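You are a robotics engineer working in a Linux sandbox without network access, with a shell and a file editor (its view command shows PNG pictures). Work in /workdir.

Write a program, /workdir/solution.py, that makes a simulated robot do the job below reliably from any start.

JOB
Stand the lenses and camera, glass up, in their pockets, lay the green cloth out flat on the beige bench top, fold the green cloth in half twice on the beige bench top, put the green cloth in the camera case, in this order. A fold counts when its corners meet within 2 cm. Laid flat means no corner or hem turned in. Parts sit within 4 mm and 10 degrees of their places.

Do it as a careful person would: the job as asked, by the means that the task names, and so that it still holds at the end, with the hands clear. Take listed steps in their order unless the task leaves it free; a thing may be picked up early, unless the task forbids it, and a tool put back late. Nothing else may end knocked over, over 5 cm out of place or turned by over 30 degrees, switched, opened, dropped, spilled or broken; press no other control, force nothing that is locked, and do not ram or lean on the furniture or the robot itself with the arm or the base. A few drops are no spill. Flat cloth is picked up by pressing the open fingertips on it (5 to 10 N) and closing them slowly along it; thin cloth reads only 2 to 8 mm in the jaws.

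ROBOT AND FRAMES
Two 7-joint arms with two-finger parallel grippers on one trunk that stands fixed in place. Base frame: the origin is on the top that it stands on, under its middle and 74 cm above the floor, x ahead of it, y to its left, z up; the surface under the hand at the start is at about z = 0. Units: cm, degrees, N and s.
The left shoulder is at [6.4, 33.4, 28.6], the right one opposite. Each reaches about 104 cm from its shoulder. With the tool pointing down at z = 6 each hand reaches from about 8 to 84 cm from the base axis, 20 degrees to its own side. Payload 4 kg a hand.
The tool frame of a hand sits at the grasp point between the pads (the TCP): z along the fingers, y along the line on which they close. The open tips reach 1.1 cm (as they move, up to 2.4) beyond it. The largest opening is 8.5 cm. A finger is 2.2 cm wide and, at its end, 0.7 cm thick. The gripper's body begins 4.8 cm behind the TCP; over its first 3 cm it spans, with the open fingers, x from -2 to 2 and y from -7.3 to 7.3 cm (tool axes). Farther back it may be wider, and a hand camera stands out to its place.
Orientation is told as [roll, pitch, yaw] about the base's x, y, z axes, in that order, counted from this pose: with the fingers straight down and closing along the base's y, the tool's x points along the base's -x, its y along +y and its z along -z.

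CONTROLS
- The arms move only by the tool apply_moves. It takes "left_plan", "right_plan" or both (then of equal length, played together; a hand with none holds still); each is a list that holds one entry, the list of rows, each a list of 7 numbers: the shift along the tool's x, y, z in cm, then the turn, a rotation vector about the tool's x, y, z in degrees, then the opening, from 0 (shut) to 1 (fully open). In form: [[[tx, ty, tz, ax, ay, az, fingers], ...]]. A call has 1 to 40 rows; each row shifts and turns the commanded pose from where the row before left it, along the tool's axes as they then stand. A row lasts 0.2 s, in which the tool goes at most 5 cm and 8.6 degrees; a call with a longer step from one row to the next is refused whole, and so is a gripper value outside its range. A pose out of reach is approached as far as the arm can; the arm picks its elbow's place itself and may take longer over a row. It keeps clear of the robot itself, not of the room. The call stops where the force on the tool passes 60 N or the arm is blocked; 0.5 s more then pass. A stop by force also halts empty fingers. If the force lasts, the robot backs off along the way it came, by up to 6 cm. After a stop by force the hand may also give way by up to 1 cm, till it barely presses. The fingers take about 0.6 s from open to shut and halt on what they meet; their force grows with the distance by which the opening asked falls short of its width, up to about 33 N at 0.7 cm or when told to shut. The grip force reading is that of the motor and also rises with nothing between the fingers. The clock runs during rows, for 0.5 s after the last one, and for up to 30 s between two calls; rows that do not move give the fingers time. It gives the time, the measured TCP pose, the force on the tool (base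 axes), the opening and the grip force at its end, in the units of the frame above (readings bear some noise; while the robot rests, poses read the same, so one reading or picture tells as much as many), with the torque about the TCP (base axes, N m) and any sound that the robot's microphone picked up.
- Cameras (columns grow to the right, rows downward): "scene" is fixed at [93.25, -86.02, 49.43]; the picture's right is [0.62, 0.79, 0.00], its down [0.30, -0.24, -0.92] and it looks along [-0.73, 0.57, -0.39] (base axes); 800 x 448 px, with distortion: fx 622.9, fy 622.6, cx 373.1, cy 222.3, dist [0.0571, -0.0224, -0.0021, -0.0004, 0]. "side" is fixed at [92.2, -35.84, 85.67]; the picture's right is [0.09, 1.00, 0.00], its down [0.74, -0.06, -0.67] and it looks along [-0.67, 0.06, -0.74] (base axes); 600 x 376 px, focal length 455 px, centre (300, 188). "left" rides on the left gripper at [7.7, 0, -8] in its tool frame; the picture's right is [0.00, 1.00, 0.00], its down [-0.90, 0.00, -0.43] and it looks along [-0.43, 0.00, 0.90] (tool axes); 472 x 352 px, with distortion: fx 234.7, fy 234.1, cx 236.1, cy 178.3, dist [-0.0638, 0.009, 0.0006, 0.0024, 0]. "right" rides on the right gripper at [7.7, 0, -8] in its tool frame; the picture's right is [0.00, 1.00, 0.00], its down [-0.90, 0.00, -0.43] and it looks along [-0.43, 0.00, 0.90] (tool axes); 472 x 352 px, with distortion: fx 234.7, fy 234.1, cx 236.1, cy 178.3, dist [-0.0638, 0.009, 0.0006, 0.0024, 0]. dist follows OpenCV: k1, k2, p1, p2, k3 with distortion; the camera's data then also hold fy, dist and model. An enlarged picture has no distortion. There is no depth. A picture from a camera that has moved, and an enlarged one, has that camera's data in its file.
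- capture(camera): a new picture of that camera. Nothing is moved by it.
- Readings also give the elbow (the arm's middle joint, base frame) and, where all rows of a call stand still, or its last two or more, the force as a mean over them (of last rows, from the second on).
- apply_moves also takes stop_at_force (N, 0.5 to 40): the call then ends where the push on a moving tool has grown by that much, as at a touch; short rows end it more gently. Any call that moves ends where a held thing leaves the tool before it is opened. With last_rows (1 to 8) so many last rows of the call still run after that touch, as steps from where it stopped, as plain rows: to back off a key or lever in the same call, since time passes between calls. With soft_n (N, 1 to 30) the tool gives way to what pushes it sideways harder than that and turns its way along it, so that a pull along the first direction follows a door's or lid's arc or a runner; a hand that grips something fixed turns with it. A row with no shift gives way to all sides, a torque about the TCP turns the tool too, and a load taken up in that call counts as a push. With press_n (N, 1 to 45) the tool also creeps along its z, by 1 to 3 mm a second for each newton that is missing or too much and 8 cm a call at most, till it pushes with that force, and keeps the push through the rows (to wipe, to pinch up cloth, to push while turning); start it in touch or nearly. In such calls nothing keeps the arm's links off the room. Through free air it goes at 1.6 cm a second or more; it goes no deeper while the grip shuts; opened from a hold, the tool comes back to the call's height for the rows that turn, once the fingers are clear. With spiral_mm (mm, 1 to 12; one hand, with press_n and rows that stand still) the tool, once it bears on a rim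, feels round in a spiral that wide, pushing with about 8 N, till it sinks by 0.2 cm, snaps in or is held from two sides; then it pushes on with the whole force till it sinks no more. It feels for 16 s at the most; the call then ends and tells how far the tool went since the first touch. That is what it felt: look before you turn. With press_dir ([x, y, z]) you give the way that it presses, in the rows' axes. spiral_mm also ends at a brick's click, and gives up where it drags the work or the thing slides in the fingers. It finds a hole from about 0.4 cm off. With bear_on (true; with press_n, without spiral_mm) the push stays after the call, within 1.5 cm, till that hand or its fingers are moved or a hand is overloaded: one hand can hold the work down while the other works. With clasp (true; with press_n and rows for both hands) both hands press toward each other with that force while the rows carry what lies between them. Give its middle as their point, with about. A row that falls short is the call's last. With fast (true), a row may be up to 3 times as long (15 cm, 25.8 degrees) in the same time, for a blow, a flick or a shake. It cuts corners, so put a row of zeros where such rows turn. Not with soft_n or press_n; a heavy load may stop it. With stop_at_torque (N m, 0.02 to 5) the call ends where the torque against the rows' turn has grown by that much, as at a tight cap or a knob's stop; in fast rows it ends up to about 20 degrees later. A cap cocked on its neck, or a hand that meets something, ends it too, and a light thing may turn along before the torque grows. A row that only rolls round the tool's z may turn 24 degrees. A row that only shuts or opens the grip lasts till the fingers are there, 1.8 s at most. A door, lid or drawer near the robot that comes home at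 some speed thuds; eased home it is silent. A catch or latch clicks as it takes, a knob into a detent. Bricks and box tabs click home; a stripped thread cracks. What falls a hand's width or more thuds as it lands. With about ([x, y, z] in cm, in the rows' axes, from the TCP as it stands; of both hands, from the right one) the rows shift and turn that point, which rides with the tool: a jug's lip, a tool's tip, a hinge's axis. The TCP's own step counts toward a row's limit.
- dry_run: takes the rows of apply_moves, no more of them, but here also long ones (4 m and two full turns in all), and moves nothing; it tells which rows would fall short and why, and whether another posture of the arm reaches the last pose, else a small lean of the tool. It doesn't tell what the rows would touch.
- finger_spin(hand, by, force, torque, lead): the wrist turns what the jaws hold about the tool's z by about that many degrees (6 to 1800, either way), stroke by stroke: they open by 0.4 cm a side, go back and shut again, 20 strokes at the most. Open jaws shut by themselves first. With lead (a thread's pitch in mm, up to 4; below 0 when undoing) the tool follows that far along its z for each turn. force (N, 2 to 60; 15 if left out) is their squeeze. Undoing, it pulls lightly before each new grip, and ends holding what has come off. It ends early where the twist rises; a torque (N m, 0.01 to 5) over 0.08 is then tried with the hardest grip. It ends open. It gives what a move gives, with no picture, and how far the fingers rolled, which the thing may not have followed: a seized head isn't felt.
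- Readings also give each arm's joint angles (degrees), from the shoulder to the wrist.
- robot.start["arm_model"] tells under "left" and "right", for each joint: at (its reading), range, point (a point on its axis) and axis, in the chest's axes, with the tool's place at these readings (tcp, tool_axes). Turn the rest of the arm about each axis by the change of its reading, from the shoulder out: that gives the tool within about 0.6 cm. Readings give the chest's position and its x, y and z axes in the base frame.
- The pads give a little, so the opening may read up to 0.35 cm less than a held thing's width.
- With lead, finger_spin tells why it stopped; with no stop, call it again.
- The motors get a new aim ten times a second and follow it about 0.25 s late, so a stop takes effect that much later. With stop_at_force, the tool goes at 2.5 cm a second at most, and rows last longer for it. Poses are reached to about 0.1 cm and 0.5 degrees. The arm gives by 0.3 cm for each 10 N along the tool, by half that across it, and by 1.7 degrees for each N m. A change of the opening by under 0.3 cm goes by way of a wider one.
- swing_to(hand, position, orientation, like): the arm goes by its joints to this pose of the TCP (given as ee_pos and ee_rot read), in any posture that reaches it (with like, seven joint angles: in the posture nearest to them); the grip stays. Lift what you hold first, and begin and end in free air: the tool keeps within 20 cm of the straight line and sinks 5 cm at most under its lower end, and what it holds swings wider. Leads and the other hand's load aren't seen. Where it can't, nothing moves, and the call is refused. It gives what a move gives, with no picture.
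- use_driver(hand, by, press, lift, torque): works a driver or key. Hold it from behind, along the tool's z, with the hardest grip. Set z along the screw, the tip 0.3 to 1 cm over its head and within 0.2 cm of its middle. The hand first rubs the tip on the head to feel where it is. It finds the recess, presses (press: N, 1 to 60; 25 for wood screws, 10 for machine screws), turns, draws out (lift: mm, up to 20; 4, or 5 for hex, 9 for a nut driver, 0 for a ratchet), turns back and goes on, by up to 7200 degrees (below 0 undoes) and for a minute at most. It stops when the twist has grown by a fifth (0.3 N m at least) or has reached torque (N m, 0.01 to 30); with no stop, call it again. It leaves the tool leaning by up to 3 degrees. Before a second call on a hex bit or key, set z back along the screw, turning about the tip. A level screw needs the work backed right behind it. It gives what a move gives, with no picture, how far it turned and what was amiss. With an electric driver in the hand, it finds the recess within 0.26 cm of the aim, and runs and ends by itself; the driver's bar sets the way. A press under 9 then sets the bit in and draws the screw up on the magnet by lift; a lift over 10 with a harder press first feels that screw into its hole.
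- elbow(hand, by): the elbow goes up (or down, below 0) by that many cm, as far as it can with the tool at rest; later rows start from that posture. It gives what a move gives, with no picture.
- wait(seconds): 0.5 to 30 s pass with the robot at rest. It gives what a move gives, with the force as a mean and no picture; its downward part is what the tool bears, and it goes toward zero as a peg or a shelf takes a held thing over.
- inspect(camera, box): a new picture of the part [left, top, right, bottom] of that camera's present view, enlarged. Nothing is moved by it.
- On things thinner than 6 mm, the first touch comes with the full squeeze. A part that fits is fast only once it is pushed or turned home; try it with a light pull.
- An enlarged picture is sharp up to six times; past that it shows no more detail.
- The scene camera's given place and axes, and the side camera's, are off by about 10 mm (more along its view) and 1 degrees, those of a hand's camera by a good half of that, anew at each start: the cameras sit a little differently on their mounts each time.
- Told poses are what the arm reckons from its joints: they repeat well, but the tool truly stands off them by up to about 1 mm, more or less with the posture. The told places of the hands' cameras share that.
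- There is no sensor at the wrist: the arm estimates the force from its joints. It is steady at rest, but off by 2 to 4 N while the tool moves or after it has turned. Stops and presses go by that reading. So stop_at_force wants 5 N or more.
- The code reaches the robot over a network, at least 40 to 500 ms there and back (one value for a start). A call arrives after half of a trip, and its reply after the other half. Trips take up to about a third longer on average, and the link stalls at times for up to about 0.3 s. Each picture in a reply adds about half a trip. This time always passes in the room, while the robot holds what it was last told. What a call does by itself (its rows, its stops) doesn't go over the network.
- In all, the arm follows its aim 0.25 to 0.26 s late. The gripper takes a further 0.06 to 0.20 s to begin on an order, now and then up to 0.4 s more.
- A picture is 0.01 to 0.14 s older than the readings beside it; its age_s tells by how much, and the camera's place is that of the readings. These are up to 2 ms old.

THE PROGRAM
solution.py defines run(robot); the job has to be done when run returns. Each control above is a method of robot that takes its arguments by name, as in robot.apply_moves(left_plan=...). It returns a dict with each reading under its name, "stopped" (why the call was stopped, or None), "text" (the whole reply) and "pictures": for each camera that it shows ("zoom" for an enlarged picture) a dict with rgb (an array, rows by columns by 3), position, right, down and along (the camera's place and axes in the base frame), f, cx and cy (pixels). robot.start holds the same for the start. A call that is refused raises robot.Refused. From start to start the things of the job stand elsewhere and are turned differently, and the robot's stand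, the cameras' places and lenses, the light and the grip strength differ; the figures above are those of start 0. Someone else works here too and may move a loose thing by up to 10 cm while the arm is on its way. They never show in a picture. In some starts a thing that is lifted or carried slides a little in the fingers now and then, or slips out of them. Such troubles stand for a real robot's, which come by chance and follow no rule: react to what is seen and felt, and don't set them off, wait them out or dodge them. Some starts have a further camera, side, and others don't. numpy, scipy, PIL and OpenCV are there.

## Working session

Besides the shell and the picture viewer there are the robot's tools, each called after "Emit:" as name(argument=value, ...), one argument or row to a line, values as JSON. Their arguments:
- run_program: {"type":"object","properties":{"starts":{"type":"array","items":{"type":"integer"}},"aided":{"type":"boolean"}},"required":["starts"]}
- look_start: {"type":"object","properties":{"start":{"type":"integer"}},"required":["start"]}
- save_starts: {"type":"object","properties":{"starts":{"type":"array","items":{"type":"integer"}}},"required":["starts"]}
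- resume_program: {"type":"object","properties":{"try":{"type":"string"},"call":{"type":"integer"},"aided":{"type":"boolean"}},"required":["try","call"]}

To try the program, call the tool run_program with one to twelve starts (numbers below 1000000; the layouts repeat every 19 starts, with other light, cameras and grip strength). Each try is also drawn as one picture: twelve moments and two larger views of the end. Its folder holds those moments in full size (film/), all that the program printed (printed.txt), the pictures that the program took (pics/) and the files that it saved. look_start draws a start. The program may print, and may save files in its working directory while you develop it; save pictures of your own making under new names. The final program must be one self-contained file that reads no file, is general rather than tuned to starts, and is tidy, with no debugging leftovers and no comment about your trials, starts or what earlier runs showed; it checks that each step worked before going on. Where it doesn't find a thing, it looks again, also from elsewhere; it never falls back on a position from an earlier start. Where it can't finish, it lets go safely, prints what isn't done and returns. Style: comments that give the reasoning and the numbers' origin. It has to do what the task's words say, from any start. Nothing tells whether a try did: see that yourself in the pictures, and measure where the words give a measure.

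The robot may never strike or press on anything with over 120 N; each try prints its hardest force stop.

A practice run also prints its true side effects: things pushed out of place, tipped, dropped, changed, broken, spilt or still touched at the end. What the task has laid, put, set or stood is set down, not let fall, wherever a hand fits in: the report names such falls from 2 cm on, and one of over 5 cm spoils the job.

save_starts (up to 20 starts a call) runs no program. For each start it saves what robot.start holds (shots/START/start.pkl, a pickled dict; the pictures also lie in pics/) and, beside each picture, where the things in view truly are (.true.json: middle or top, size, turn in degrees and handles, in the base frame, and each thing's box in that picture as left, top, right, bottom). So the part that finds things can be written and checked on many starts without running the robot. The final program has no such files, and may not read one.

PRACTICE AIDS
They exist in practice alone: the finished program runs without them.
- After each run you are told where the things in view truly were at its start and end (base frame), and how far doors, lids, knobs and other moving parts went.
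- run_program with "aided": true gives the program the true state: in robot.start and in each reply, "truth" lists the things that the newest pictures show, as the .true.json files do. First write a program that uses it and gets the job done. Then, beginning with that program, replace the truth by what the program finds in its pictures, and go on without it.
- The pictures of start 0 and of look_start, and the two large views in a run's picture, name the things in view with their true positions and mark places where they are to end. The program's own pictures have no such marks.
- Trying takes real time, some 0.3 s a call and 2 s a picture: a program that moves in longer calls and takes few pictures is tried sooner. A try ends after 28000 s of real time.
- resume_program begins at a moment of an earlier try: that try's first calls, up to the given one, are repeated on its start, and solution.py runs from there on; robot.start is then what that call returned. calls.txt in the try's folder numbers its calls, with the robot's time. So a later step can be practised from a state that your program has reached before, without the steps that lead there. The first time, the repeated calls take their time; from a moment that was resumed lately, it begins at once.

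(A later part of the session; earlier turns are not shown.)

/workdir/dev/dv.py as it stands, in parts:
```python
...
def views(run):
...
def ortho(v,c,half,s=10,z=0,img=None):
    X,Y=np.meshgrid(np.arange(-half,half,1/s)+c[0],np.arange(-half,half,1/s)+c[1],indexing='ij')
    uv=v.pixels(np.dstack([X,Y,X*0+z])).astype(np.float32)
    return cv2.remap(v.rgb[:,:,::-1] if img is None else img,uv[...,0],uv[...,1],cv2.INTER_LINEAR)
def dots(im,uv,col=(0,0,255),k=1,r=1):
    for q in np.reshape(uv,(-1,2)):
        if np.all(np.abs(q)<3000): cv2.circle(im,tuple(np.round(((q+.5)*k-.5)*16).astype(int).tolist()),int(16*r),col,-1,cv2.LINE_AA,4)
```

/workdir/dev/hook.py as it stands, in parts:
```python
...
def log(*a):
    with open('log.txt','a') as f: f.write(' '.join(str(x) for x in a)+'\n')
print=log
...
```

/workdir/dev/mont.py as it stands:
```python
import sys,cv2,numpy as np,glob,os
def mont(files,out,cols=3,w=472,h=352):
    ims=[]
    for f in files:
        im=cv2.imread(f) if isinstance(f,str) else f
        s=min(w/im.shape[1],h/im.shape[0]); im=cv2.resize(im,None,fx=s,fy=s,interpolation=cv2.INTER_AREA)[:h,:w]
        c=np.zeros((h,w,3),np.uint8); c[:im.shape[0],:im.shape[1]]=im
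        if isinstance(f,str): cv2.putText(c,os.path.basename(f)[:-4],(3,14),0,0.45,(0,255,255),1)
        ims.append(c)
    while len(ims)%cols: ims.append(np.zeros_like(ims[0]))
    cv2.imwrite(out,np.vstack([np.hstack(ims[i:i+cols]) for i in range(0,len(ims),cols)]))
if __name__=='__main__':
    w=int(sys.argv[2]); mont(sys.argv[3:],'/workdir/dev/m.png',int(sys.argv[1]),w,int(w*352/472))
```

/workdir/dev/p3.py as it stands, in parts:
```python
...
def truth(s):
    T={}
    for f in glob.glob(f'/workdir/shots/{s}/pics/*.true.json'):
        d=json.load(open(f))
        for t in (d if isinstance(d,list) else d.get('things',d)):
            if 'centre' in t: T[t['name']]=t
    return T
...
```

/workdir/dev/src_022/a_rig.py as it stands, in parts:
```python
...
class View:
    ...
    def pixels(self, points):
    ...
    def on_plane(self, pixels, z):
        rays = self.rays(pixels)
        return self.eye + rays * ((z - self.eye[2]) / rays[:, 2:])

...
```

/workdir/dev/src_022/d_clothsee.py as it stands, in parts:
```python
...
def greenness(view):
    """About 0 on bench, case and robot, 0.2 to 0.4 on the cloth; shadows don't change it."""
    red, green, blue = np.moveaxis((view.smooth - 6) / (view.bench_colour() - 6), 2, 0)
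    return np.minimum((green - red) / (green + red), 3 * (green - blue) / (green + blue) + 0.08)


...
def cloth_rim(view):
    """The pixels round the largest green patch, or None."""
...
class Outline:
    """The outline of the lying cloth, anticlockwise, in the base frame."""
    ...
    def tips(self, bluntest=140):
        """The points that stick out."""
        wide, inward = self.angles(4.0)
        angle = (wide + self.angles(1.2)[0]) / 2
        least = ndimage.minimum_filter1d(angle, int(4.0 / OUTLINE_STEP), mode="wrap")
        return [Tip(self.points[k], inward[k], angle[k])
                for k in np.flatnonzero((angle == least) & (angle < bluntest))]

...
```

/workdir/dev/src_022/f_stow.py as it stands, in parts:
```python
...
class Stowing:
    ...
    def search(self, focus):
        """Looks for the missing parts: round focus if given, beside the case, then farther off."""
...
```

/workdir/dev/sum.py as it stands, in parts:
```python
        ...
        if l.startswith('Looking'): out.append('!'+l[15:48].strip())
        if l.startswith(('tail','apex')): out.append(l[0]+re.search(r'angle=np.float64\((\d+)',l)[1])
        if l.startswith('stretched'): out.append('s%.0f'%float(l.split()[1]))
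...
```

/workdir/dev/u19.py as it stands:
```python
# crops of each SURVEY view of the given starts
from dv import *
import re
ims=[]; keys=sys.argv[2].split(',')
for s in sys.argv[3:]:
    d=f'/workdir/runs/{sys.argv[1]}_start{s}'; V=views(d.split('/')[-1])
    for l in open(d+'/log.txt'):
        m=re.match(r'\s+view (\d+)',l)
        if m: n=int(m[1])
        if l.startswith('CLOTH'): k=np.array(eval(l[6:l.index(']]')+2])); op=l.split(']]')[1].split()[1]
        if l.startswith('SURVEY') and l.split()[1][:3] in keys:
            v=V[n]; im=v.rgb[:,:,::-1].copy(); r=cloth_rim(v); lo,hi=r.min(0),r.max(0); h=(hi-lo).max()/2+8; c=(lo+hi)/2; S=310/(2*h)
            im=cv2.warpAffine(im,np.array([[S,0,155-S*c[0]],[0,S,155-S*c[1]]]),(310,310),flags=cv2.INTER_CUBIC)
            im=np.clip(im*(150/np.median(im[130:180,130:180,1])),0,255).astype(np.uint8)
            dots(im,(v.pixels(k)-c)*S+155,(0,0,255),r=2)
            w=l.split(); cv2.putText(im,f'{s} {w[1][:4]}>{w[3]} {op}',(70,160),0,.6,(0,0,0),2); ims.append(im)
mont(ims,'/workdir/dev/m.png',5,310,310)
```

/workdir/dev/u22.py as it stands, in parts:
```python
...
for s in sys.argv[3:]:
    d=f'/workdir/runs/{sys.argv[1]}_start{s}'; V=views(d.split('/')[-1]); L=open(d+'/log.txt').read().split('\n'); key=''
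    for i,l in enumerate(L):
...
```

```bash
cd /workdir/dev; cat u17.py; cat hook.py
```

```text
# the views after a log key
from dv import *
import re
key,a,b=sys.argv[1],int(sys.argv[2]),int(sys.argv[3]); ims=[]
for s in sys.argv[5:]:
    d=f'/workdir/runs/{sys.argv[4]}_start{s}'
    for l in open(d+'/log.txt'):
        m=re.match(r'\s+view (\d+)',l)
        if m: n=int(m[1])
        if l.startswith(key):
            for k in range(a,b+1):
                im=cv2.imread(d+'/v%03d.png'%(n+k))
                if im is None: im=np.zeros((30,40,3),np.uint8)
                im=cv2.resize(im,(390,290),interpolation=cv2.INTER_AREA); cv2.putText(im,s,(5,20),0,.7,(0,0,255),2); ims.append(im)
c=b-a+1; c=c if c>2 else 4
mont(ims,'/workdir/dev/m.png',c,390,290)

# ---- dev instrumentation
import time as _t, pickle as _pk
np.set_printoptions(precision=2,suppress=True,linewidth=200)
_T0=_t.time(); _N=[0]; _TR={}; _V=[0]
def log(*a):
    with open('log.txt','a') as f: f.write(' '.join(str(x) for x in a)+'\n')
print=log
_call=Rig.call
def _c(self,name,**k):
    try: r=_call(self,name,**k)
    except Trouble as e:
        log('   ! REFUSED',e); raise
    _N[0]+=1
    for t in r.get('truth',[]):
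        if 'centre' in t: _TR[t['name']]=t
    if name not in('capture','inspect','dry_run'):
        hs=[h for h in HANDS if h+'_plan' in k or k.get('hand')==h]
        log('   #%d %.0fs/%.0f %s'%(_N[0],self.state['clock'],_t.time()-_T0,name[:5]),*['%s %s F%s w%.2f g%.0f el%s'%(h[0],np.round(self.pose(h)[0],2),np.round(self.force(h)),self.width(h),self.state[h+'_gripper_force'],np.round(self.state[h+'_elbow'])) for h in hs],(r['stopped'] or '')[:110],*[l for l in r['text'].split('\n') if not l.startswith(('left','right','clock','chest','stopped'))])
    return r
Rig.call=_c
_look=Rig.look
def _l(self,hand,points=None):
    v=_look(self,hand,points); _V[0]+=1; v.n=_V[0]
    pic=dict(next(iter(self.state['pictures'].values())))
    cv2.imwrite('v%03d.png'%v.n,pic.pop('rgb')[:,:,::-1])
    with open('views.pkl','ab') as f: _pk.dump(dict(n=v.n,pic=pic,hand=hand,pose={h:self.pose(h) for h in HANDS},width={h:self.width(h) for h in HANDS},mount=self.mount[hand].copy(),truth=dict(_TR),call=_N[0]),f)
    log('   view',v.n,hand,'#%d'%_N[0])
    return v
Rig.look=_l
def snap(rig,cam='side'):
    if cam in rig.robot.start['pictures']: rig.call('capture',camera=cam)
def cl():
    t=_TR.get('green cloth')
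    if t: log('CLOTH',t['own_corners'],t['top_z'],t['lies_open'],{k:v for k,v in t.items() if k not in('name','centre','corners','own_corners','top_z','lies_open')} or '')
    return t
_LAY={0: [27.1, -67.5], 1: [28.1, -77.1], 2: [24.6, -73.0], 3: [23.2, -37.6], 4: [26.1, -71.9], 5: [21.8, -78.6], 6: [28.1, -74.6], 7: [28.6, -42.7], 8: [22.5, -44.7], 9: [24.8, -38.3], 10: [24.9, -75.2], 11: [27.0, -72.6], 12: [28.9, -43.8], 13: [28.2, -78.8], 14: [22.5, -39.7], 15: [24.3, -77.2], 16: [18.4, -73.6], 17: [23.0, -74.4], 18: [18.5, -43.6]}
def layout():
    c=_TR['green cloth']['centre'][:2]
    return min(_LAY,key=lambda k:length(np.subtract(_LAY[k],c)))
```

```bash
cd /workdir/runs; sed -n '113,160p' 022_start123/log.txt | sed -E 's/np.float64//g; s/array//g'| cut -c1-290; cd ../dev; cat > u24.py <<'E'
# given views: u24.py RUN start:n,n,n ... ; true corners in red
from dv import *
ims=[]
for a in sys.argv[2:]:
    s,ns=a.split(':'); V=views(f'{sys.argv[1]}_start{s}')
    for n in ns.split(','):
        v=V[int(n)]; im=v.rgb[:,:,::-1].copy(); S=472/im.shape[1]; im=cv2.resize(im,(472,352))
        t=v.truth.get('green cloth') if hasattr(v,'truth') else None
        if t: dots(im,v.pixels(np.array(t['own_corners']))*S,(0,0,255),r=2)
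        cv2.putText(im,f'{s}:{n}',(5,20),0,.7,(0,0,255),2); ims.append(im)
mont(ims,'/workdir/dev/m.png',4,390,290)
E
cat dv.py | head -40; python3 u24.py 022 120:20,22,24,26 123:20,22,24,26,27,29,30
```

```text
take {'right': Pinch(spot=([ 35.65, -35.92,   0.  ]), way=(243.17563054023248), opening=3.2, at_edge=False, drop=0.0, route=())} 2.1595672746858097 [(([ 1.81,  3.57, -0.  ]), 153.1756305402325)]
   #90 236s/788 apply r [ 35.41 -35.88   7.42] F[ 0.  1. -1.] w3.18 g0 el[ 24. -32.  66.] 
   view 28 right #91
shift_in [ 0.  0. -0.] 2.35 215.65
   #92 238s/796 apply r [ 35.49 -35.78   3.1 ] F[ 0. -0.  0.] w3.18 g0 el[ 29. -34.  64.] 
   #93 240s/807 apply r [ 35.55 -35.79   2.52] F[ 1. -0.  8.] w3.25 g0 el[ 29. -34.  64.] 
   #94 244s/832 apply r [ 35.61 -35.78   2.59] F[ 0. -0.  8.] w0.17 g27 el[ 29. -34.  64.] 
   #95 246s/841 apply r [ 35.56 -35.78   3.49] F[ 1.  0. -1.] w0.17 g27 el[ 28. -33.  64.] 
pinch right 0.17 27.2 [ 35.42 -35.7    1.09]
   #96 251s/887 apply r [ 67.31 -24.15  50.14] F[-0. -1. -1.] w0.17 g27 el[ 28. -29.  64.] 
   #97 255s/921 apply r [ 33.02 -23.98  18.36] F[ 0. -0. -1.] w0.17 g27 el[ 11. -31.  70.] 
   #98 258s/934 apply r [ 24.61 -38.33  24.33] F[ 1.  0. -1.] w0.17 g26 el[  6. -33.  71.] 
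   #99 261s/952 apply l [ 43.24 -22.96  24.03] F[-1.  3.  2.] w8.50 g0 el[26. 14. 60.] 
   view 29 left #100
tail Tip(place=([ 33.35, -34.93,   0.  ]), inward=(174.98377548594127), angle=(79.92901678268521))
take {'left': Pinch(spot=([ 31.44, -33.02,   0.  ]), way=(134.98377548594127), opening=4.1, at_edge=True, drop=0.13, route=())} 14.559560799607487 [(([-10.06,  12.57,   0.  ]), -134.760883649283)]
   #101 268s/978 apply l [ 32.84 -34.57   7.43] F[0. 2. 2.] w4.09 g0 el[26. -1. 42.] 
   view 30 left #102
shift_in [ 0.  -0.1 -0. ] 1.99 236.02
   #103 270s/989 apply l [ 32.99 -34.65   3.18] F[2. 0. 1.] w4.09 g0 el[27. -2. 41.] 
   #104 272s/998 apply l [ 33.04 -34.8    2.45] F[-1.  1.  6.] w4.13 g0 el[27. -2. 41.] 
   #105 275s/1012 apply l [ 31.83 -33.44   2.6 ] F[ 4. -2.  8.] w0.21 g26 el[27. -1. 43.] 
   #106 277s/1017 apply l [ 31.5  -33.21   3.16] F[2. 1. 0.] w0.21 g27 el[26. -1. 44.] 
pinch left 0.21 26.8 [ 30.98 -33.64   0.85]
   #107 281s/1052 apply l [ 33.55 -31.91  23.84] F[1. 1. 1.] w0.21 g27 el[22.  2. 51.] r [ 27.2  -37.64  23.87] F[ 2.  1. -2.] w0.17 g26 el[  5. -34.  71.] stopped in row 17 (right hand): the force on the tool passed its limit at 60 N (the readings are from after th stops so far: 1, the ha
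Looking again: stopped in row 17 (right hand): the force on the tool passed its limit at 60 N (the readings are from after the stop); the commanded pose is now the measured one.
   #108 285s/1086 apply l [ 27.42 -31.47   4.52] F[13. 19. -2.] w0.21 g26 el[22. -3. 43.] r [ 20.19 -38.41   5.32] F[-10. -18.   3.] w0.17 g27 el[ 30. -39.  63.]  stops so far: 1, the hardest at 60 N
   #109 290s/1122 apply l [ 24.78 -30.     7.94] F[10. 12.  5.] w3.99 g0 el[ 8. -7. 41.] r [ 17.76 -38.84  10.13] F[ -9. -11.  -5.] w3.95 g0 el[ 28. -37.  64.]  stops so far: 1, the hardest at 60 N
   #110 294s/1131 apply l [40.71 12.58 32.46] F[0. 1. 1.] w8.50 g0 el[ 8. 10. 64.]  stops so far: 1, the hardest at 60 N
Looking again: the left hand fell short of its aim.
   #111 297s/1134 apply l [39.94 14.96 30.04] F[ 2. -0.  2.] w8.50 g0 el[ 9. 11. 65.]  stops so far: 1, the hardest at 60 N
   #112 300s/1137 elbow l [40.04 15.01 29.99] F[-0. -0.  3.] w8.50 g0 el[11. 23. 69.]  stops so far: 1, the hardest at 60 N
   #113 304s/1144 apply r [ 40.52 -35.71  35.66] F[ 0.  0. -0.] w8.47 g0 el[ 13. -34.  70.]  stops so far: 1, the hardest at 60 N
   view 31 right #114
   #115 308s/1149 apply r [ 35.23 -30.7   34.2 ] F[ 1. -1. -1.] w8.47 g0 el[ 11. -33.  70.]  stops so far: 1, the hardest at 60 N
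   view 32 right #116
CLOTH [[26.1, -30.4, 4.1], [28.6, -31.5, 1.3], [22.4, -39.6, 0.6], [27.2, -36.4, 0.2]] 5.6 0.18 
SURVEY shake_out -> 0 miss 10.5 area 236 gaps [1.2  0.48 8.04 1.69] sides [19.23 20.04 27.89  8.49] wav 5.68 [[27.9, -22.6], [11.5, -32.7], [19.7, -51.0], [34.8, -27.5]]
import sys,pickle,glob,os
sys.path.insert(0,'/workdir/dev')
for f in sorted(glob.glob('/workdir/src/*.py')): exec(compile(open(f).read(),f,'exec'))
from mont import mont
np.set_printoptions(precision=2,suppress=True,linewidth=200)
def views(run):
    run=glob.glob('/workdir/runs/'+run)[0]; out={}; M={h:np.zeros(6) for h in HANDS}
    with open(run+'/views.pkl','rb') as f:
        while 1:
            try: d=pickle.load(f)
            except EOFError: break
            d['pic']['rgb']=cv2.imread(run+'/v%03d.png'%d['n'])[:,:,::-1]
            M[d['hand']][:]=d['mount']
            v=View(d['pic'],M[d['hand']],d['pose'][d['hand']],d['width'][d['hand']]); v.d=d; v.n=d['n']; v.truth=d['truth']; out[d['n']]=v
    return out
S6=(3,4,6,7,8,9,10,13,15,16,17,18)
def cal6(s):
    V=views(f'006_start{s}'); cy=V[10].truth['camera case']['centre'][1]
    for ns,pv in (((18,19,21),20),((10,11,13),12)):
        vs=[V[n] for n in ns]; c,e=fit_case(vs,[find_strip(v,Case(36.5,cy,0)) for v in vs],[V[pv].mount],[V[pv]])
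    return V,c,e
def ortho(v,c,half,s=10,z=0,img=None):
    X,Y=np.meshgrid(np.arange(-half,half,1/s)+c[0],np.arange(-half,half,1/s)+c[1],indexing='ij')
    uv=v.pixels(np.dstack([X,Y,X*0+z])).astype(np.float32)
    return cv2.remap(v.rgb[:,:,::-1] if img is None else img,uv[...,0],uv[...,1],cv2.INTER_LINEAR)
def dots(im,uv,col=(0,0,255),k=1,r=1):
    for q in np.reshape(uv,(-1,2)):
        if np.all(np.abs(q)<3000): cv2.circle(im,tuple(np.round(((q+.5)*k-.5)*16).astype(int).tolist()),int(16*r),col,-1,cv2.LINE_AA,4)
```

View /workdir/dev/m.png

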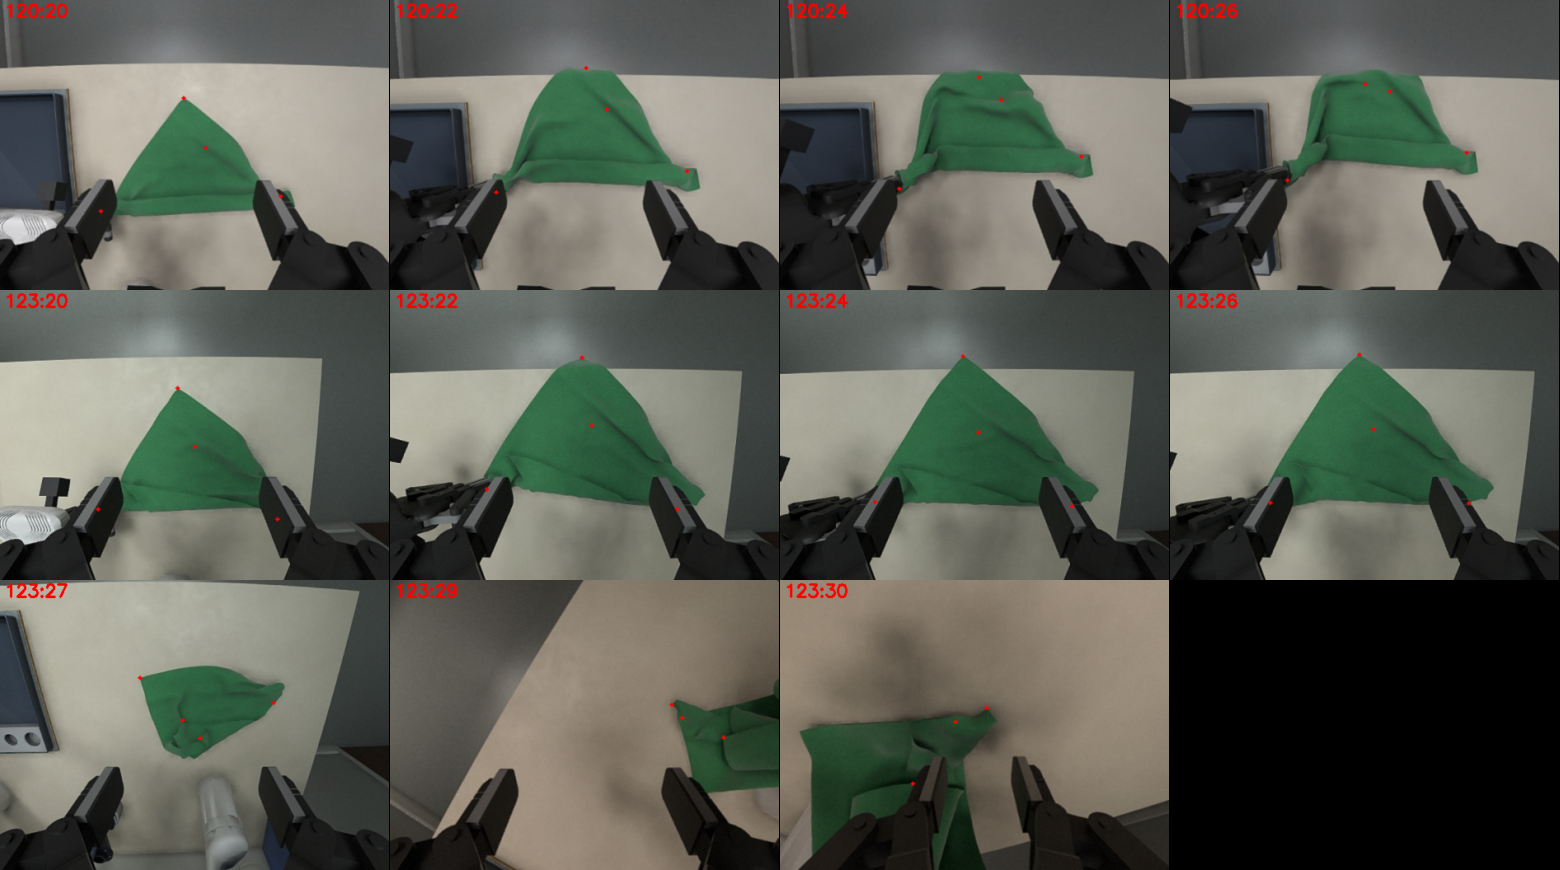

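```bash
cd /workdir/dev; cat > u25.py <<'E'
# clamps: true corner before/after
import sys,re,glob,numpy as np
np.set_printoptions(precision=1,suppress=True,linewidth=200)
for d in sorted(glob.glob(f'/workdir/runs/{sys.argv[1]}_start*')):
    L=open(d+'/log.txt').read().split('\n'); last='heap'
    for i,l in enumerate(L):
        if l.startswith('SURVEY'): last=l.split()[3]; i0=i
        if l.startswith('CLAMP'):
            e=np.array(l[7:-1].split(),float); K=[np.array(eval(m[6:m.index(']]')+2])) for m in L[i:i+14] if m.startswith('CLOTH')]
            c=[m for m in L[i:i+10] if m.startswith('clamp')][0]; tip=np.array(c[c.index('[')+1:-1].split(),float)
            n={'0':1,'2':2,'3':4}[last]; j=np.argsort(np.linalg.norm(K[1]-tip,axis=1))[:n]
            ns=sum('opening=8.0' in m for m in L[i0:i])
            v=[int(m.split()[1]) for m in L[i:i+14] if m.startswith('   view')][0]
            if last in sys.argv[2]: print(d[-3:],last,'v',v,'slides',ns,'edge',e[:2],'before',*(K[0][j]-e),'bite',np.linalg.norm(K[1][j]-tip,axis=1),'dy',(K[1][j]-tip)[:,1],c.split()[2])
E
python3 u25.py 022 0; python3 u25.py 022 2;  python3 u25.py 022 3; grep -h "SURVEY\|^$" ../runs/022_start*/log.txt | grep -v heap | cut -c8-150
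```

```text
112 0 v 22 slides 1 edge [ 57.2 -39.3] before [ 2.3 -1.5 -3.5] bite [2.4] dy [-2.] 0.15
113 0 v 23 slides 1 edge [ 57.2 -40.9] before [ 2.6  0.1 -1.7] bite [1.8] dy [0.1] 0.15
114 0 v 22 slides 1 edge [ 57.6 -39.9] before [ 2.3 -0.9 -3.5] bite [1.3] dy [-0.9] 0.17
115 0 v 25 slides 1 edge [ 57.4 -40.3] before [ 2.5 -0.1 -2.9] bite [1.5] dy [-0.2] 0.18
116 0 v 23 slides 1 edge [ 57.4 -39.6] before [ 1.9 -0.4 -3.6] bite [0.9] dy [-0.2] 0.17
117 0 v 24 slides 2 edge [ 57.2 -32.5] before [ 2.7 -0.2 -0.6] bite [1.9] dy [-0.3] 0.17
118 0 v 22 slides 1 edge [ 57.6 -40.8] before [ 2.4 -0.5 -3.6] bite [1.5] dy [0.4] 0.2
119 0 v 23 slides 1 edge [ 57.2 -42. ] before [ 2.4  0.9 -3.7] bite [1.2] dy [1.] 0.17
119 0 v 39 slides 2 edge [ 57.2 -40.1] before [ 3.5 -0.3  1.4] bite [1.4] dy [0.2] 0.21
120 0 v 36 slides 2 edge [ 57.2 -37.4] before [ 2.7  0.1 -0.2] bite [1.9] dy [-0.1] 0.16
121 0 v 22 slides 1 edge [ 57.2 -39.5] before [ 2.6  0.3 -2.4] bite [2.9] dy [0.4] 0.16
122 0 v 26 slides 2 edge [ 57.2 -39.8] before [ 2.3  1.2 -0.2] bite [1.7] dy [1.] 0.17
112 2 v 29 slides 1 edge [ 57.2 -36.3] before [ 3.5 -0.  -1.3] [ 3.3 -0.2 -1.2] bite [2.5 2.8] dy [0.6 0.2] 0.18
113 2 v 30 slides 1 edge [ 57.2 -29.5] before [ 2.4  0.1 -1.9] [ 3.1 -0.4 -1.3] bite [2.1 2.6] dy [ 0.2 -0.3] 0.19
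114 2 v 29 slides 1 edge [ 57.6 -36.8] before [ 2.9  0.  -2. ] [ 3.4 -0.3 -1.3] bite [2.4 2.8] dy [-0.  -0.3] 0.2
115 2 v 35 slides 1 edge [ 57.4 -37. ] before [ 2.   0.2 -2.8] [ 2.9  0.1 -1.7] bite [2.2 2.6] dy [0.2 0.2] 0.18
116 2 v 33 slides 1 edge [ 57.4 -36.9] before [ 1.8 -0.1 -2.8] [ 2.2 -0.  -2. ] bite [0.4 2.6] dy [-0. -0.] 0.2
118 2 v 32 slides 1 edge [ 57.6 -37. ] before [ 2.7 -0.  -1.7] [ 3.2  0.1 -1.3] bite [2.4 2.8] dy [-0.  -0.1] 0.2
121 2 v 29 slides 1 edge [ 57.2 -29.5] before [ 2.7  0.  -2.2] [ 2.9 -0.4 -1.4] bite [2.3 2.7] dy [-0.3 -0.5] 0.19
122 2 v 33 slides 1 edge [ 57.2 -29.5] before [ 2.8  0.1 -2.5] [ 3.4 -0.3 -1.5] bite [2.6 3. ] dy [-0.1 -0.5] 0.21
112 3 v 39 slides 1 edge [ 57.2 -40.9] before [ 3.4 -0.  -0.3] [ 3.2 -0.   0.6] [2.8 1.1 0.6] [3.  1.  0.5] bite [2.3 2.4 2.5 2.5] dy [-0.2 -0.3  1.1  1.2] 0.33
113 3 v 40 slides 1 edge [ 57.2 -34.5] before [ 2.8  0.2 -0.1] [3.1 0.1 0. ] [ 3.7 -0.2 -0.8] [ 3.5 -0.  -0.7] bite [2.3 2.7 2.8 3. ] dy [ 0.2  0.1 -0.3 -0. ] 0.3
114 3 v 39 slides 1 edge [ 57.6 -40.8] before [ 3.2  0.2 -0.2] [ 3.5 -0.  -1.5] [ 3.3 -0.1 -0.2] [3.3 0.1 0.1] bite [2.4 2.4 2.5 2.7] dy [ 0.2 -0.  -0.   0.1] 0.29
115 3 v 45 slides 1 edge [ 57.4 -41.2] before [ 2.2 -0.7 -0.6] [2.9 0.3 0.2] [1.8 2.1 0. ] [1.8 2.3 0.1] bite [1.7 2.  2.5 2.9] dy [-0.7  0.4  2.2  2.4] 0.3
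118 3 v 42 slides 1 edge [ 57.6 -41. ] before [2.8 0.1 0.3] [ 3.4  0.6 -0.3] [ 3.3 -0.3 -0.9] [3.1 0.2 0.5] bite [2.2 2.6 2.6 2.7] dy [ 0.1  0.6 -0.3  0.3] 0.32
121 3 v 39 slides 1 edge [ 57.2 -35.8] before [ 3.3  0.  -0.5] [ 3.2 -0.2 -0.3] [ 3.8 -0.1 -1.2] [ 3.4 -0.1 -1. ] bite [2.8 2.8 2.8 2.9] dy [-0.  -0.2 -0.1 -0.1] 0.32
122 3 v 43 slides 1 edge [ 57.2 -36.6] before [ 3.3 -0.1 -0.8] [ 3.2  0.6 -0.6] [ 3.7 -0.1 -1.1] [ 3.3  0.3 -0.5] bite [2.7 2.8 2.9 3. ] dy [-0.2  0.6 -0.2  0.3] 0.32
shake_out -> 1 miss 49.4 area 1244 gaps [0.09 1.04 0.53 0.22] sides [34.92 35.69 35.28 35.15] wav 0.65 [[20.1, -24.6], [19.3, -59.5], [54.9, -6
halve -> 2 miss 0.3 area 633 gaps [0.35 0.39 0.54 0.2 ] sides [35.8  17.67 35.71 17.75] wav 0.46 [[43.7, -22.1], [15.5, -44.2], [26.5, -58.0], 
quarter -> 3 miss 1.5 area 328 gaps [0.17 0.09 0.61 1.  ] sides [18.27 17.7  18.72 18.42] wav 0.82 [[37.9, -26.2], [37.3, -44.5], [55.0, -45.1]
pack -> 4 miss 1.2 area 329 gaps [0.54 1.28 0.03 0.15] sides [19.   18.29 17.97 17.77] wav 0.98 [[30.8, 0.2], [30.4, -18.8], [48.7, -17.9], [48
shake_out -> 1 miss 49.7 area 1257 gaps [1.01 0.31 0.22 0.19] sides [35.5  35.8  35.18 35.52] wav 0.66 [[18.8, -16.3], [19.4, -51.8], [55.2, -5
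halve -> 2 miss 0.5 area 639 gaps [0.24 0.65 0.22 0.53] sides [35.88 18.3  36.06 17.74] wav 0.63 [[43.8, -15.1], [15.1, -36.8], [26.3, -51.3], 
quarter -> 3 miss 1.1 area 324 gaps [0.21 0.23 0.18 0.53] sides [18.38 17.89 18.1  17.88] wav 0.30 [[37.4, -16.8], [37.5, -35.2], [55.4, -34.8]
pack -> 4 miss 1.2 area 327 gaps [0.21 0.57 0.12 0.24] sides [18.   17.97 18.39 18.06] wav 0.41 [[30.6, 30.3], [30.6, 12.3], [48.6, 12.3], [48.
shake_out -> 1 miss 50.0 area 1260 gaps [0.42 0.85 0.07 0.21] sides [35.4  35.24 35.13 35.42] wav 0.55 [[21.5, -23.6], [19.6, -59.0], [54.7, -6
halve -> 2 miss 0.5 area 638 gaps [0.21 0.32 0.1  0.41] sides [35.77 17.72 36.01 17.71] wav 0.48 [[44.1, -22.5], [15.8, -44.4], [26.4, -58.5], 
quarter -> 3 miss 1.0 area 323 gaps [0.22 0.29 0.1  0.32] sides [18.29 17.74 18.02 17.9 ] wav 0.20 [[37.9, -25.0], [38.5, -43.3], [56.2, -42.3]
pack -> 4 miss 1.0 area 323 gaps [0.32 0.33 0.17 0.21] sides [18.06 17.74 18.19 17.91] wav 0.34 [[30.6, 0.0], [31.7, -18.0], [49.4, -16.9], [48
shake_out -> 0 miss 49.5 area 1242 gaps [1.03 1.56 0.16 0.27] sides [35.69 35.61 35.27 35.02] wav 1.28 [[18.1, -26.0], [19.7, -61.7], [55.2, -5
lay_again -> 1 miss 49.4 area 1253 gaps [0.21 0.61 1.03 0.53] sides [35.09 35.43 35.86 35.96] wav 0.67 [[19.0, -24.2], [21.7, -59.2], [57.1, -5
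halve -> 2 miss 1.2 area 633 gaps [0.33 0.23 0.61 0.39] sides [35.6  17.85 36.11 17.81] wav 0.54 [[43.8, -22.7], [15.5, -44.4], [26.3, -58.6], 
quarter -> 3 miss 3.1 area 335 gaps [0.09 0.18 0.89 1.02] sides [17.9  18.09 18.52 18.37] wav 1.35 [[38.2, -23.8], [37.9, -41.7], [56.0, -42.6]
pack -> 0 miss 2.7 area 341 gaps [0.65 1.31 0.06 0.23] sides [20.29 17.78 18.44 18.2 ] wav 1.15 [[31.0, -0.3], [29.9, -20.6], [47.7, -20.4], [4
shake_out -> 0 miss 46.1 area 1152 gaps [0.11 1.91 0.08 0.15] sides [33.95 35.29 34.92 32.4 ] wav 2.40 [[22.7, -25.3], [17.5, -58.8], [52.5, -6
lay_again -> 1 miss 49.1 area 1245 gaps [0.1  0.47 0.84 0.4 ] sides [35.11 35.66 35.33 35.61] wav 1.08 [[19.0, -22.9], [19.4, -58.0], [55.0, -5
halve -> 2 miss 1.6 area 631 gaps [0.3  0.14 0.25 0.36] sides [35.41 17.92 35.9  17.72] wav 0.62 [[43.9, -22.8], [15.9, -44.3], [26.7, -58.6], 
quarter -> 0 miss 3.1 area 343 gaps [0.08 0.15 1.38 1.72] sides [18.15 18.82 19.45 18.68] wav 1.52 [[40.4, -25.9], [38.0, -43.9], [56.5, -47.2]
shake_out -> 0 miss 45.6 area 1138 gaps [0.86 0.42 0.19 0.3 ] sides [31.83 36.03 32.38 34.59] wav 0.50 [[20.2, -16.7], [19.9, -48.5], [55.9, -4
shake_out -> 0 miss 43.4 area 571 gaps [5.8  2.87 1.52 1.8 ] sides [50.71  4.33 48.4   6.44] wav 17.70 [[23.9, -12.5], [28.3, -63.0], [32.6, -6
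shake_out -> 0 miss 49.8 area 1237 gaps [0.54 0.86 0.27 0.2 ] sides [33.09 35.94 35.3  35.35] wav 1.58 [[19.4, -22.7], [17.8, -55.8], [53.5, -5
lay_again -> 1 miss 49.7 area 1231 gaps [1.13 0.2  0.55 0.52] sides [34.57 35.8  35.53 35.32] wav 1.28 [[20.6, -23.3], [17.5, -57.7], [53.1, -6
halve -> 2 miss 0.9 area 634 gaps [0.38 0.29 0.29 0.34] sides [35.25 18.14 36.03 17.84] wav 0.89 [[44.3, -22.7], [16.1, -43.8], [26.7, -58.4], 
quarter -> 3 miss 1.2 area 329 gaps [0.2  0.15 0.57 0.64] sides [18.51 18.03 18.42 17.94] wav 0.52 [[38.6, -24.5], [37.4, -43.0], [55.4, -43.8]
pack -> 0 miss 1.2 area 317 gaps [0.65 0.51 0.08 0.26] sides [19.3  14.92 18.51 18.82] wav 0.67 [[30.0, -0.0], [33.3, -19.0], [48.2, -18.2], [4
shake_out -> 0 miss 47.9 area 1167 gaps [0.14 1.26 0.28 0.16] sides [33.28 35.77 33.61 34.26] wav 1.18 [[17.3, -26.0], [18.5, -59.2], [54.2, -5
lay_again -> 0 miss 46.6 area 1196 gaps [1.62 0.39 0.62 0.97] sides [33.66 35.57 34.19 36.06] wav 1.06 [[17.4, -22.8], [21.4, -56.2], [56.9, -5
lay_again -> 0 miss 47.9 area 1175 gaps [0.18 0.92 0.2  0.67] sides [32.89 35.21 33.96 34.61] wav 0.61 [[17.9, -25.0], [19.4, -57.9], [54.6, -5
shake_out -> 0 miss 49.2 area 1203 gaps [0.05 0.3  1.1  0.25] sides [35.43 35.08 35.18 29.39] wav 4.21 [[23.3, -24.6], [15.3, -59.1], [50.3, -6
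shake_out -> 0 miss 24.5 area 376 gaps [ 0.08  0.82 12.54  0.96] sides [22.33 41.4  30.35  5.5 ] wav 6.14 [[39.0, -29.7], [18.3, -38.1], [51.3,
shake_out -> 0 miss 46.8 area 1129 gaps [0.07 0.34 0.6  0.35] sides [31.21 35.92 35.35 31.81] wav 1.05 [[19.5, -25.4], [20.1, -56.6], [56.0, -5
shake_out -> 1 miss 49.7 area 1243 gaps [0.4  0.53 0.16 0.36] sides [35.3  35.39 35.21 35.62] wav 0.79 [[15.8, -16.4], [18.6, -51.6], [53.9, -4
halve -> 2 miss 0.6 area 636 gaps [0.29 0.46 0.1  0.14] sides [35.39 17.79 36.09 17.73] wav 0.64 [[43.5, -15.2], [15.3, -36.7], [25.7, -51.1], 
quarter -> 3 miss 0.8 area 323 gaps [0.16 0.2  0.13 0.23] sides [18.23 17.85 17.8  18.11] wav 0.30 [[37.6, -18.6], [37.9, -36.8], [55.7, -36.2]
pack -> 4 miss 1.3 area 326 gaps [0.48 0.16 0.06 0.07] sides [17.95 17.79 18.18 17.87] wav 0.39 [[30.5, 30.4], [31.1, 12.4], [48.9, 12.9], [48.
shake_out -> 1 miss 49.6 area 1241 gaps [0.11 0.14 0.22 0.3 ] sides [35.59 35.11 34.95 35.09] wav 0.35 [[16.1, -15.9], [18.9, -51.4], [54.0, -4
halve -> 2 miss 0.5 area 635 gaps [0.24 0.59 0.29 0.2 ] sides [35.67 18.07 35.98 17.64] wav 0.57 [[43.5, -15.1], [15.1, -36.7], [25.8, -51.3], 
quarter -> 3 miss 0.9 area 323 gaps [0.26 0.12 0.24 0.46] sides [18.16 17.87 18.12 17.92] wav 0.31 [[38.1, -18.2], [37.4, -36.4], [55.3, -36.9]
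pack -> 4 miss 0.8 area 323 gaps [0.2  0.67 0.1  0.14] sides [18.31 17.83 18.11 17.74] wav 0.53 [[30.9, 30.2], [30.4, 11.9], [48.3, 11.9], [48.
shake_out -> 0 miss 32.9 area 549 gaps [1.15 2.54 0.61 0.35] sides [37.22  2.2  35.24 21.09] wav 5.47 [[18.2, -19.4], [37.2, -51.4], [35.9, -49
shake_out -> 0 miss 10.5 area 236 gaps [1.2  0.48 8.04 1.69] sides [19.23 20.04 27.89  8.49] wav 5.68 [[27.9, -22.6], [11.5, -32.7], [19.7, -51
```

```bash
cd /workdir/dev; python3 u19.py 022 hal,qua,pac 112 113 114 115 116 118 121 122
```

```text
(no output)
```

View /workdir/dev/m.png

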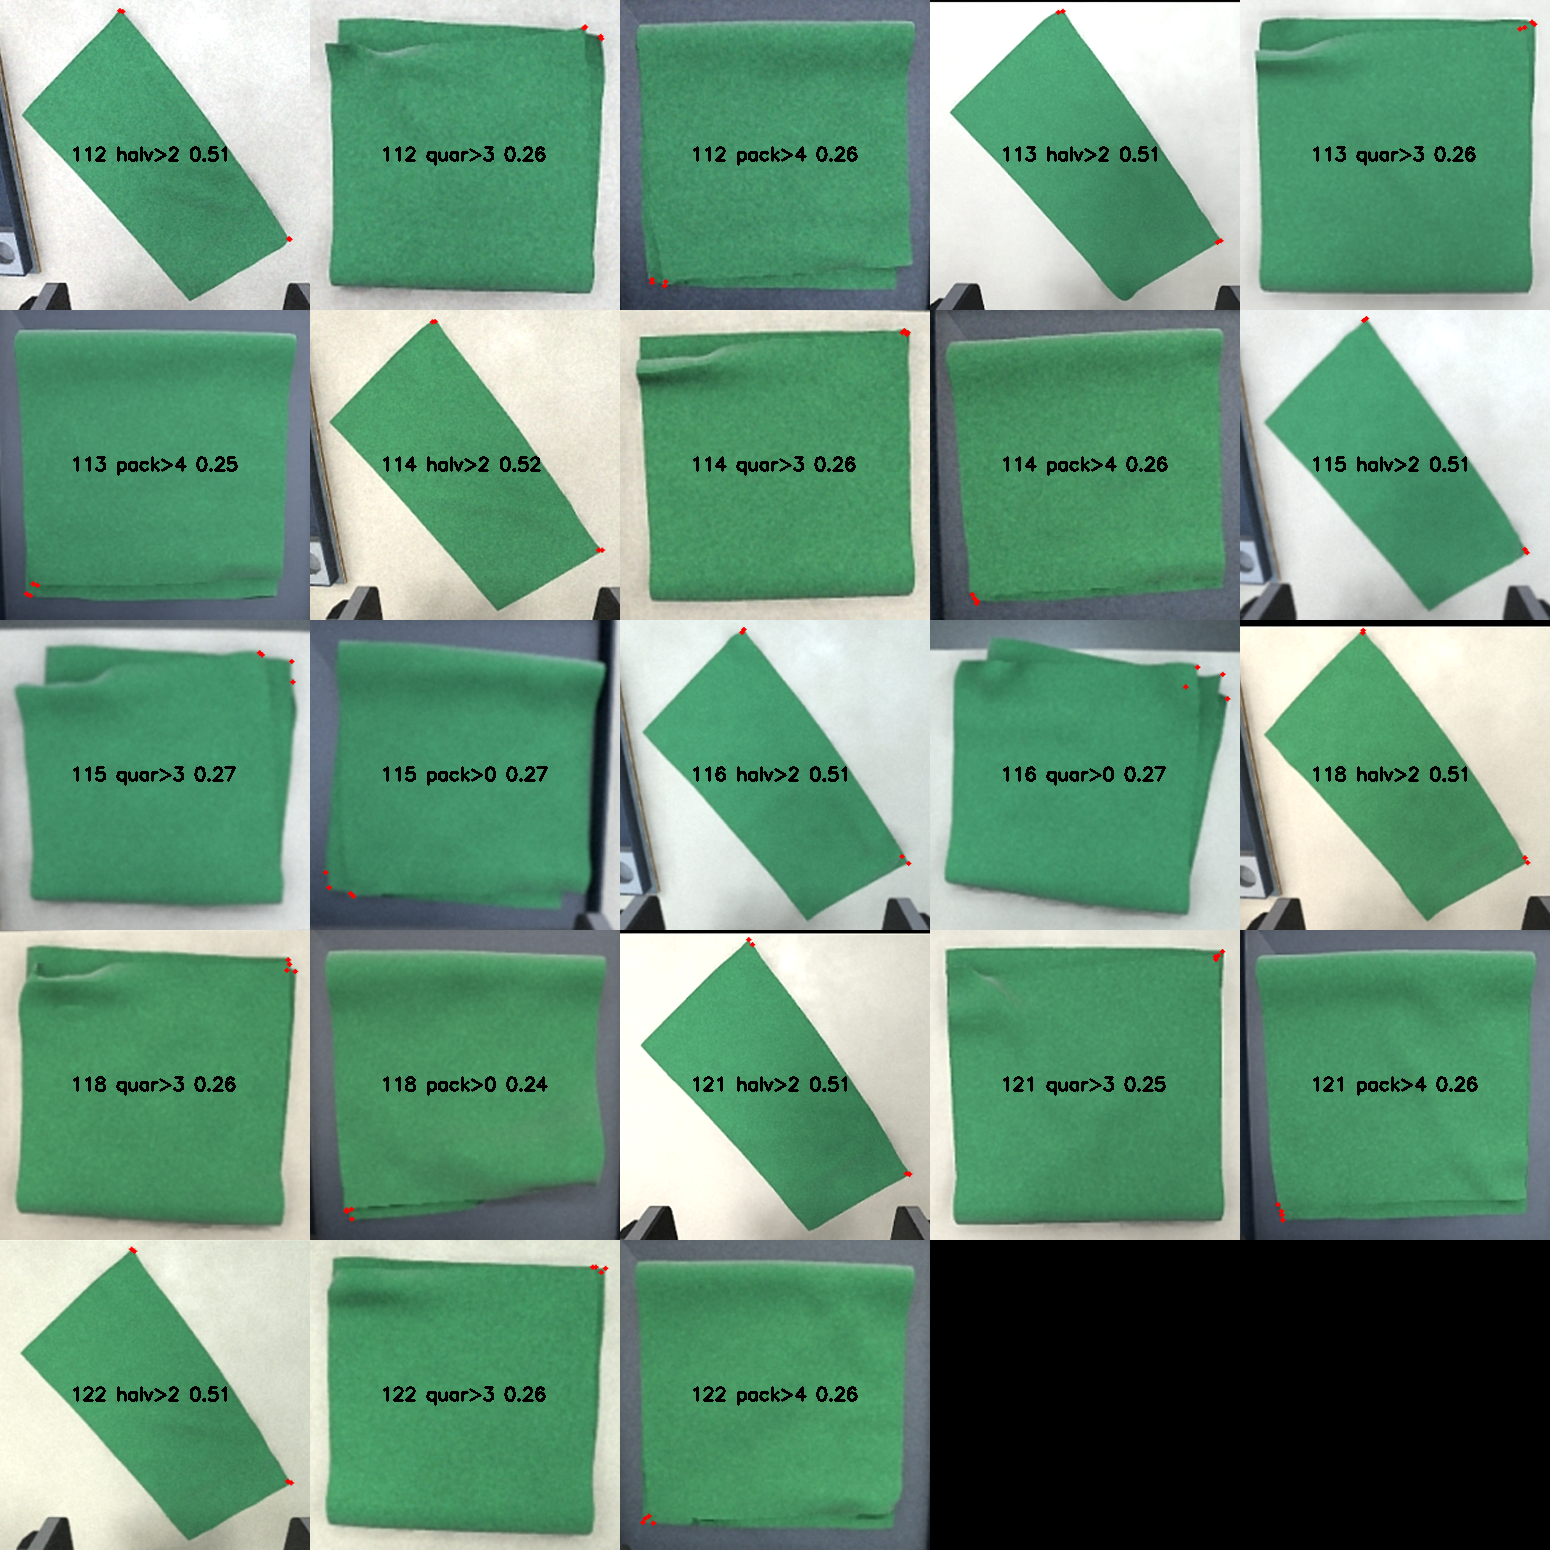

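```bash
cd /workdir/dev; cat > u26.py <<'E'
# fold-2 landing
import sys,re,glob,numpy as np
np.set_printoptions(precision=1,suppress=True,linewidth=200)
def K(m): return np.array(eval(m[6:m.index(']]')+2]))
for d in sorted(glob.glob(f'/workdir/runs/{sys.argv[1]}_start*')):
    L=open(d+'/log.txt').read().split('\n')
    for i,l in enumerate(L):
        if l.startswith('corner right'):
            c=np.array(l[l.index('[')+1:-1].split(),float); k0=K(L[i+1]); low=np.argsort(np.linalg.norm(k0-c,axis=1)); top=low[2:]; low=low[:2]
            try: h=next(j for j in range(i,i+30) if L[j].startswith('HELD')); s=next(j for j in range(i,len(L)) if L[j].startswith('SURVEY'))
            except: continue
            k1=K(next(m for m in L[h:] if m.startswith('CLOTH'))); k2=K(L[s-1]); tips=np.array(eval(L[h][13:]))
            print(d[-3:],L[i-1].split()[1],'seen',c[:2],'low',*(k0[low]-c),'tip',tips[1]-c,'held',*(k1[top]-c),'| end low',*(k2[low]-c),'top',*(k2[top]-c),L[s].split()[5])
E
python3 u26.py 022; grep -h "^corner\|^BELOW" ../runs/022_start11[256]/log.txt
```

```text
112 32 seen [ 54.9 -44.3] low [-0.3 -0.3  0.7] [-0.7 -0.1  1.4] tip [-2.4  2.7  1.7] held [-1.   1.9  3.7] [-1.2  1.6  3.9] | end low [-0.3 -0.3  0.5] [-0.7 -0.1  1.3] top [0.1 0.9 1.1] [-0.   1.   1.2] 1.5
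113 33 seen [ 55.1 -34.7] low [0.1 0.  0.1] [0.1 0.3 0.2] tip [-2.7  2.5  1.7] held [-1.7  1.7  3.3] [-1.8  1.2  3.8] | end low [0.1 0.  0.1] [0.2 0.2 0.2] top [-0.3  1.   0.3] [-0.2  0.7  0.3] 1.1
114 32 seen [ 56.  -42.4] low [0.  0.2 0.1] [-0.7  0.7  1.3] tip [-2.6  2.5  1.7] held [-1.8  1.4  3.7] [-1.7  1.2  4. ] | end low [0.1 0.2 0.1] [-0.2  0.5  0.9] top [-0.2  0.8  0.9] [-0.1  0.7  1. ] 1.0
115 38 seen [ 55.7 -41. ] low [-0.7 -0.6  1.2] [-1.6 -1.2  0.1] tip [-2.6  2.4  1.7] held [-1.4  1.6  3.8] [-1.7  1.5  3.5] | end low [-0.6 -0.8  1. ] [-1.7 -1.2  0.1] top [0.1 1.3 0.5] [0.  1.1 0.4] 3.1
116 36 seen [ 56.1 -45. ] low [-0.8 -0.5  1.4] [-2.2 -1.1  1. ] tip [-2.4  2.7  1.6] held [-2.2  2.3  1.9] [-1.4  1.6  3.7] | end low [-0.6 -0.8  1.4] [-2.1 -1.4  0.8] top [-1.2  1.5  0.3] [-0.2  1.   1.5] 3.1
118 35 seen [ 54.9 -43.5] low [-0.1 -0.2  0.3] [0.4 0.8 1.1] tip [-2.5  2.6  1.6] held [-1.6  1.4  3.6] [-1.6  1.3  3.9] | end low [-0.1 -0.2  0.1] [0.4 0.4 0.5] top [-0.4  0.6  0.9] [-0.1  0.5  1.1] 1.2
121 32 seen [ 55.4 -36.3] low [0.1 0.1 0.1] [-0.3  0.4  0.2] tip [-2.5  2.5  1.6] held [-1.7  1.3  3.6] [-1.7  1.3  3.8] | end low [0.2 0.1 0.1] [-0.1  0.4  0.2] top [-0.2  0.6  0.3] [-0.4  0.6  0.4] 0.8
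122 36 seen [ 55.  -36.9] low [0.2 0.1 0.1] [-0.2  0.4  0.2] tip [-2.3  2.6  1.6] held [-1.4  1.3  3.7] [-1.5  1.   4.1] | end low [ 0.2 -0.   0.1] [-0.1  0.3  0.2] top [0.2 0.9 0.3] [0.2 0.7 0.3] 0.9
corner left [ 55.96 -27.53   0.  ]
corner right [ 54.91 -44.3    0.  ]
BELOW [ 52.77 -28.94   0.  ] [ 52.53 -41.6    0.  ]
corner left [ 54.99 -24.75   0.  ]
corner right [ 55.66 -41.     0.  ]
BELOW [ 52.47 -26.33   0.  ] [ 53.01 -38.56   0.  ]
corner left [ 57.05 -29.15   0.  ]
corner right [ 56.1  -45.04   0.  ]
BELOW [ 54.09 -29.75   0.  ] [ 53.71 -42.35   0.  ]
```

```bash
cd /workdir/dev; cat > u27.py <<'E'
# per shake-out: tail view, apex view, result
from dv import *
import re
ims=[]
def crop(v,c,half,txt,k=None):
    im=ortho(v,c,half,130/half)[::-1,::-1].copy(); im=cv2.resize(im,(260,260)); g=greenness(v)>.18
    im=np.clip((im*(150/np.median(v.rgb[g][:,1]))-100)*1.6+100,0,255).astype(np.uint8)
    if k is not None:
        q=v.on_plane(v.pixels(k),0); dots(im,130-(q[:,1::-1]-np.array(c)[1::-1])*130/half,(0,0,255),r=2)
    cv2.putText(im,txt,(3,16),0,.55,(0,0,255),2); return im
for a in sys.argv[1:]:
  for d in sorted(glob.glob('/workdir/runs/'+a)):
    s=d.split('start')[1]; V=views(d.split('/')[-1]); T=A=None
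    for l in open(d+'/log.txt'):
        m=re.match(r'\s+view (\d+)',l)
        if m: v=V[int(m[1])]; k=np.array(v.truth['green cloth']['own_corners']) if 'green cloth' in v.truth else None
        if l.startswith('tail'): c=np.array(eval(re.search(r'\[.*?\]',l)[0])); T=crop(v,c-(6,0,0),10,s+' t'+re.search(r'angle=np.float64\((\d+)',l)[1],k); A=None
        if l.startswith('apex'): c=np.array(eval(re.search(r'\[.*?\]',l)[0])); A=crop(v,[38,v.d['pose']['left'][0][1]-19],23,s,k)
        if l.startswith('Looking'): A=None
        if l.startswith('CLOTH'): op=l.split(']]')[1].split()[1]
        if l.startswith('SURVEY shake') and A is not None: ims+=[T,A,crop(v,Outline(v,cloth_rim(v)).middle,22,l.split()[3]+' '+op,k)]
mont(ims,'/workdir/dev/m.png',6,260,260)
E
python3 u27.py '022_start*'
```

```text
(no output)
```

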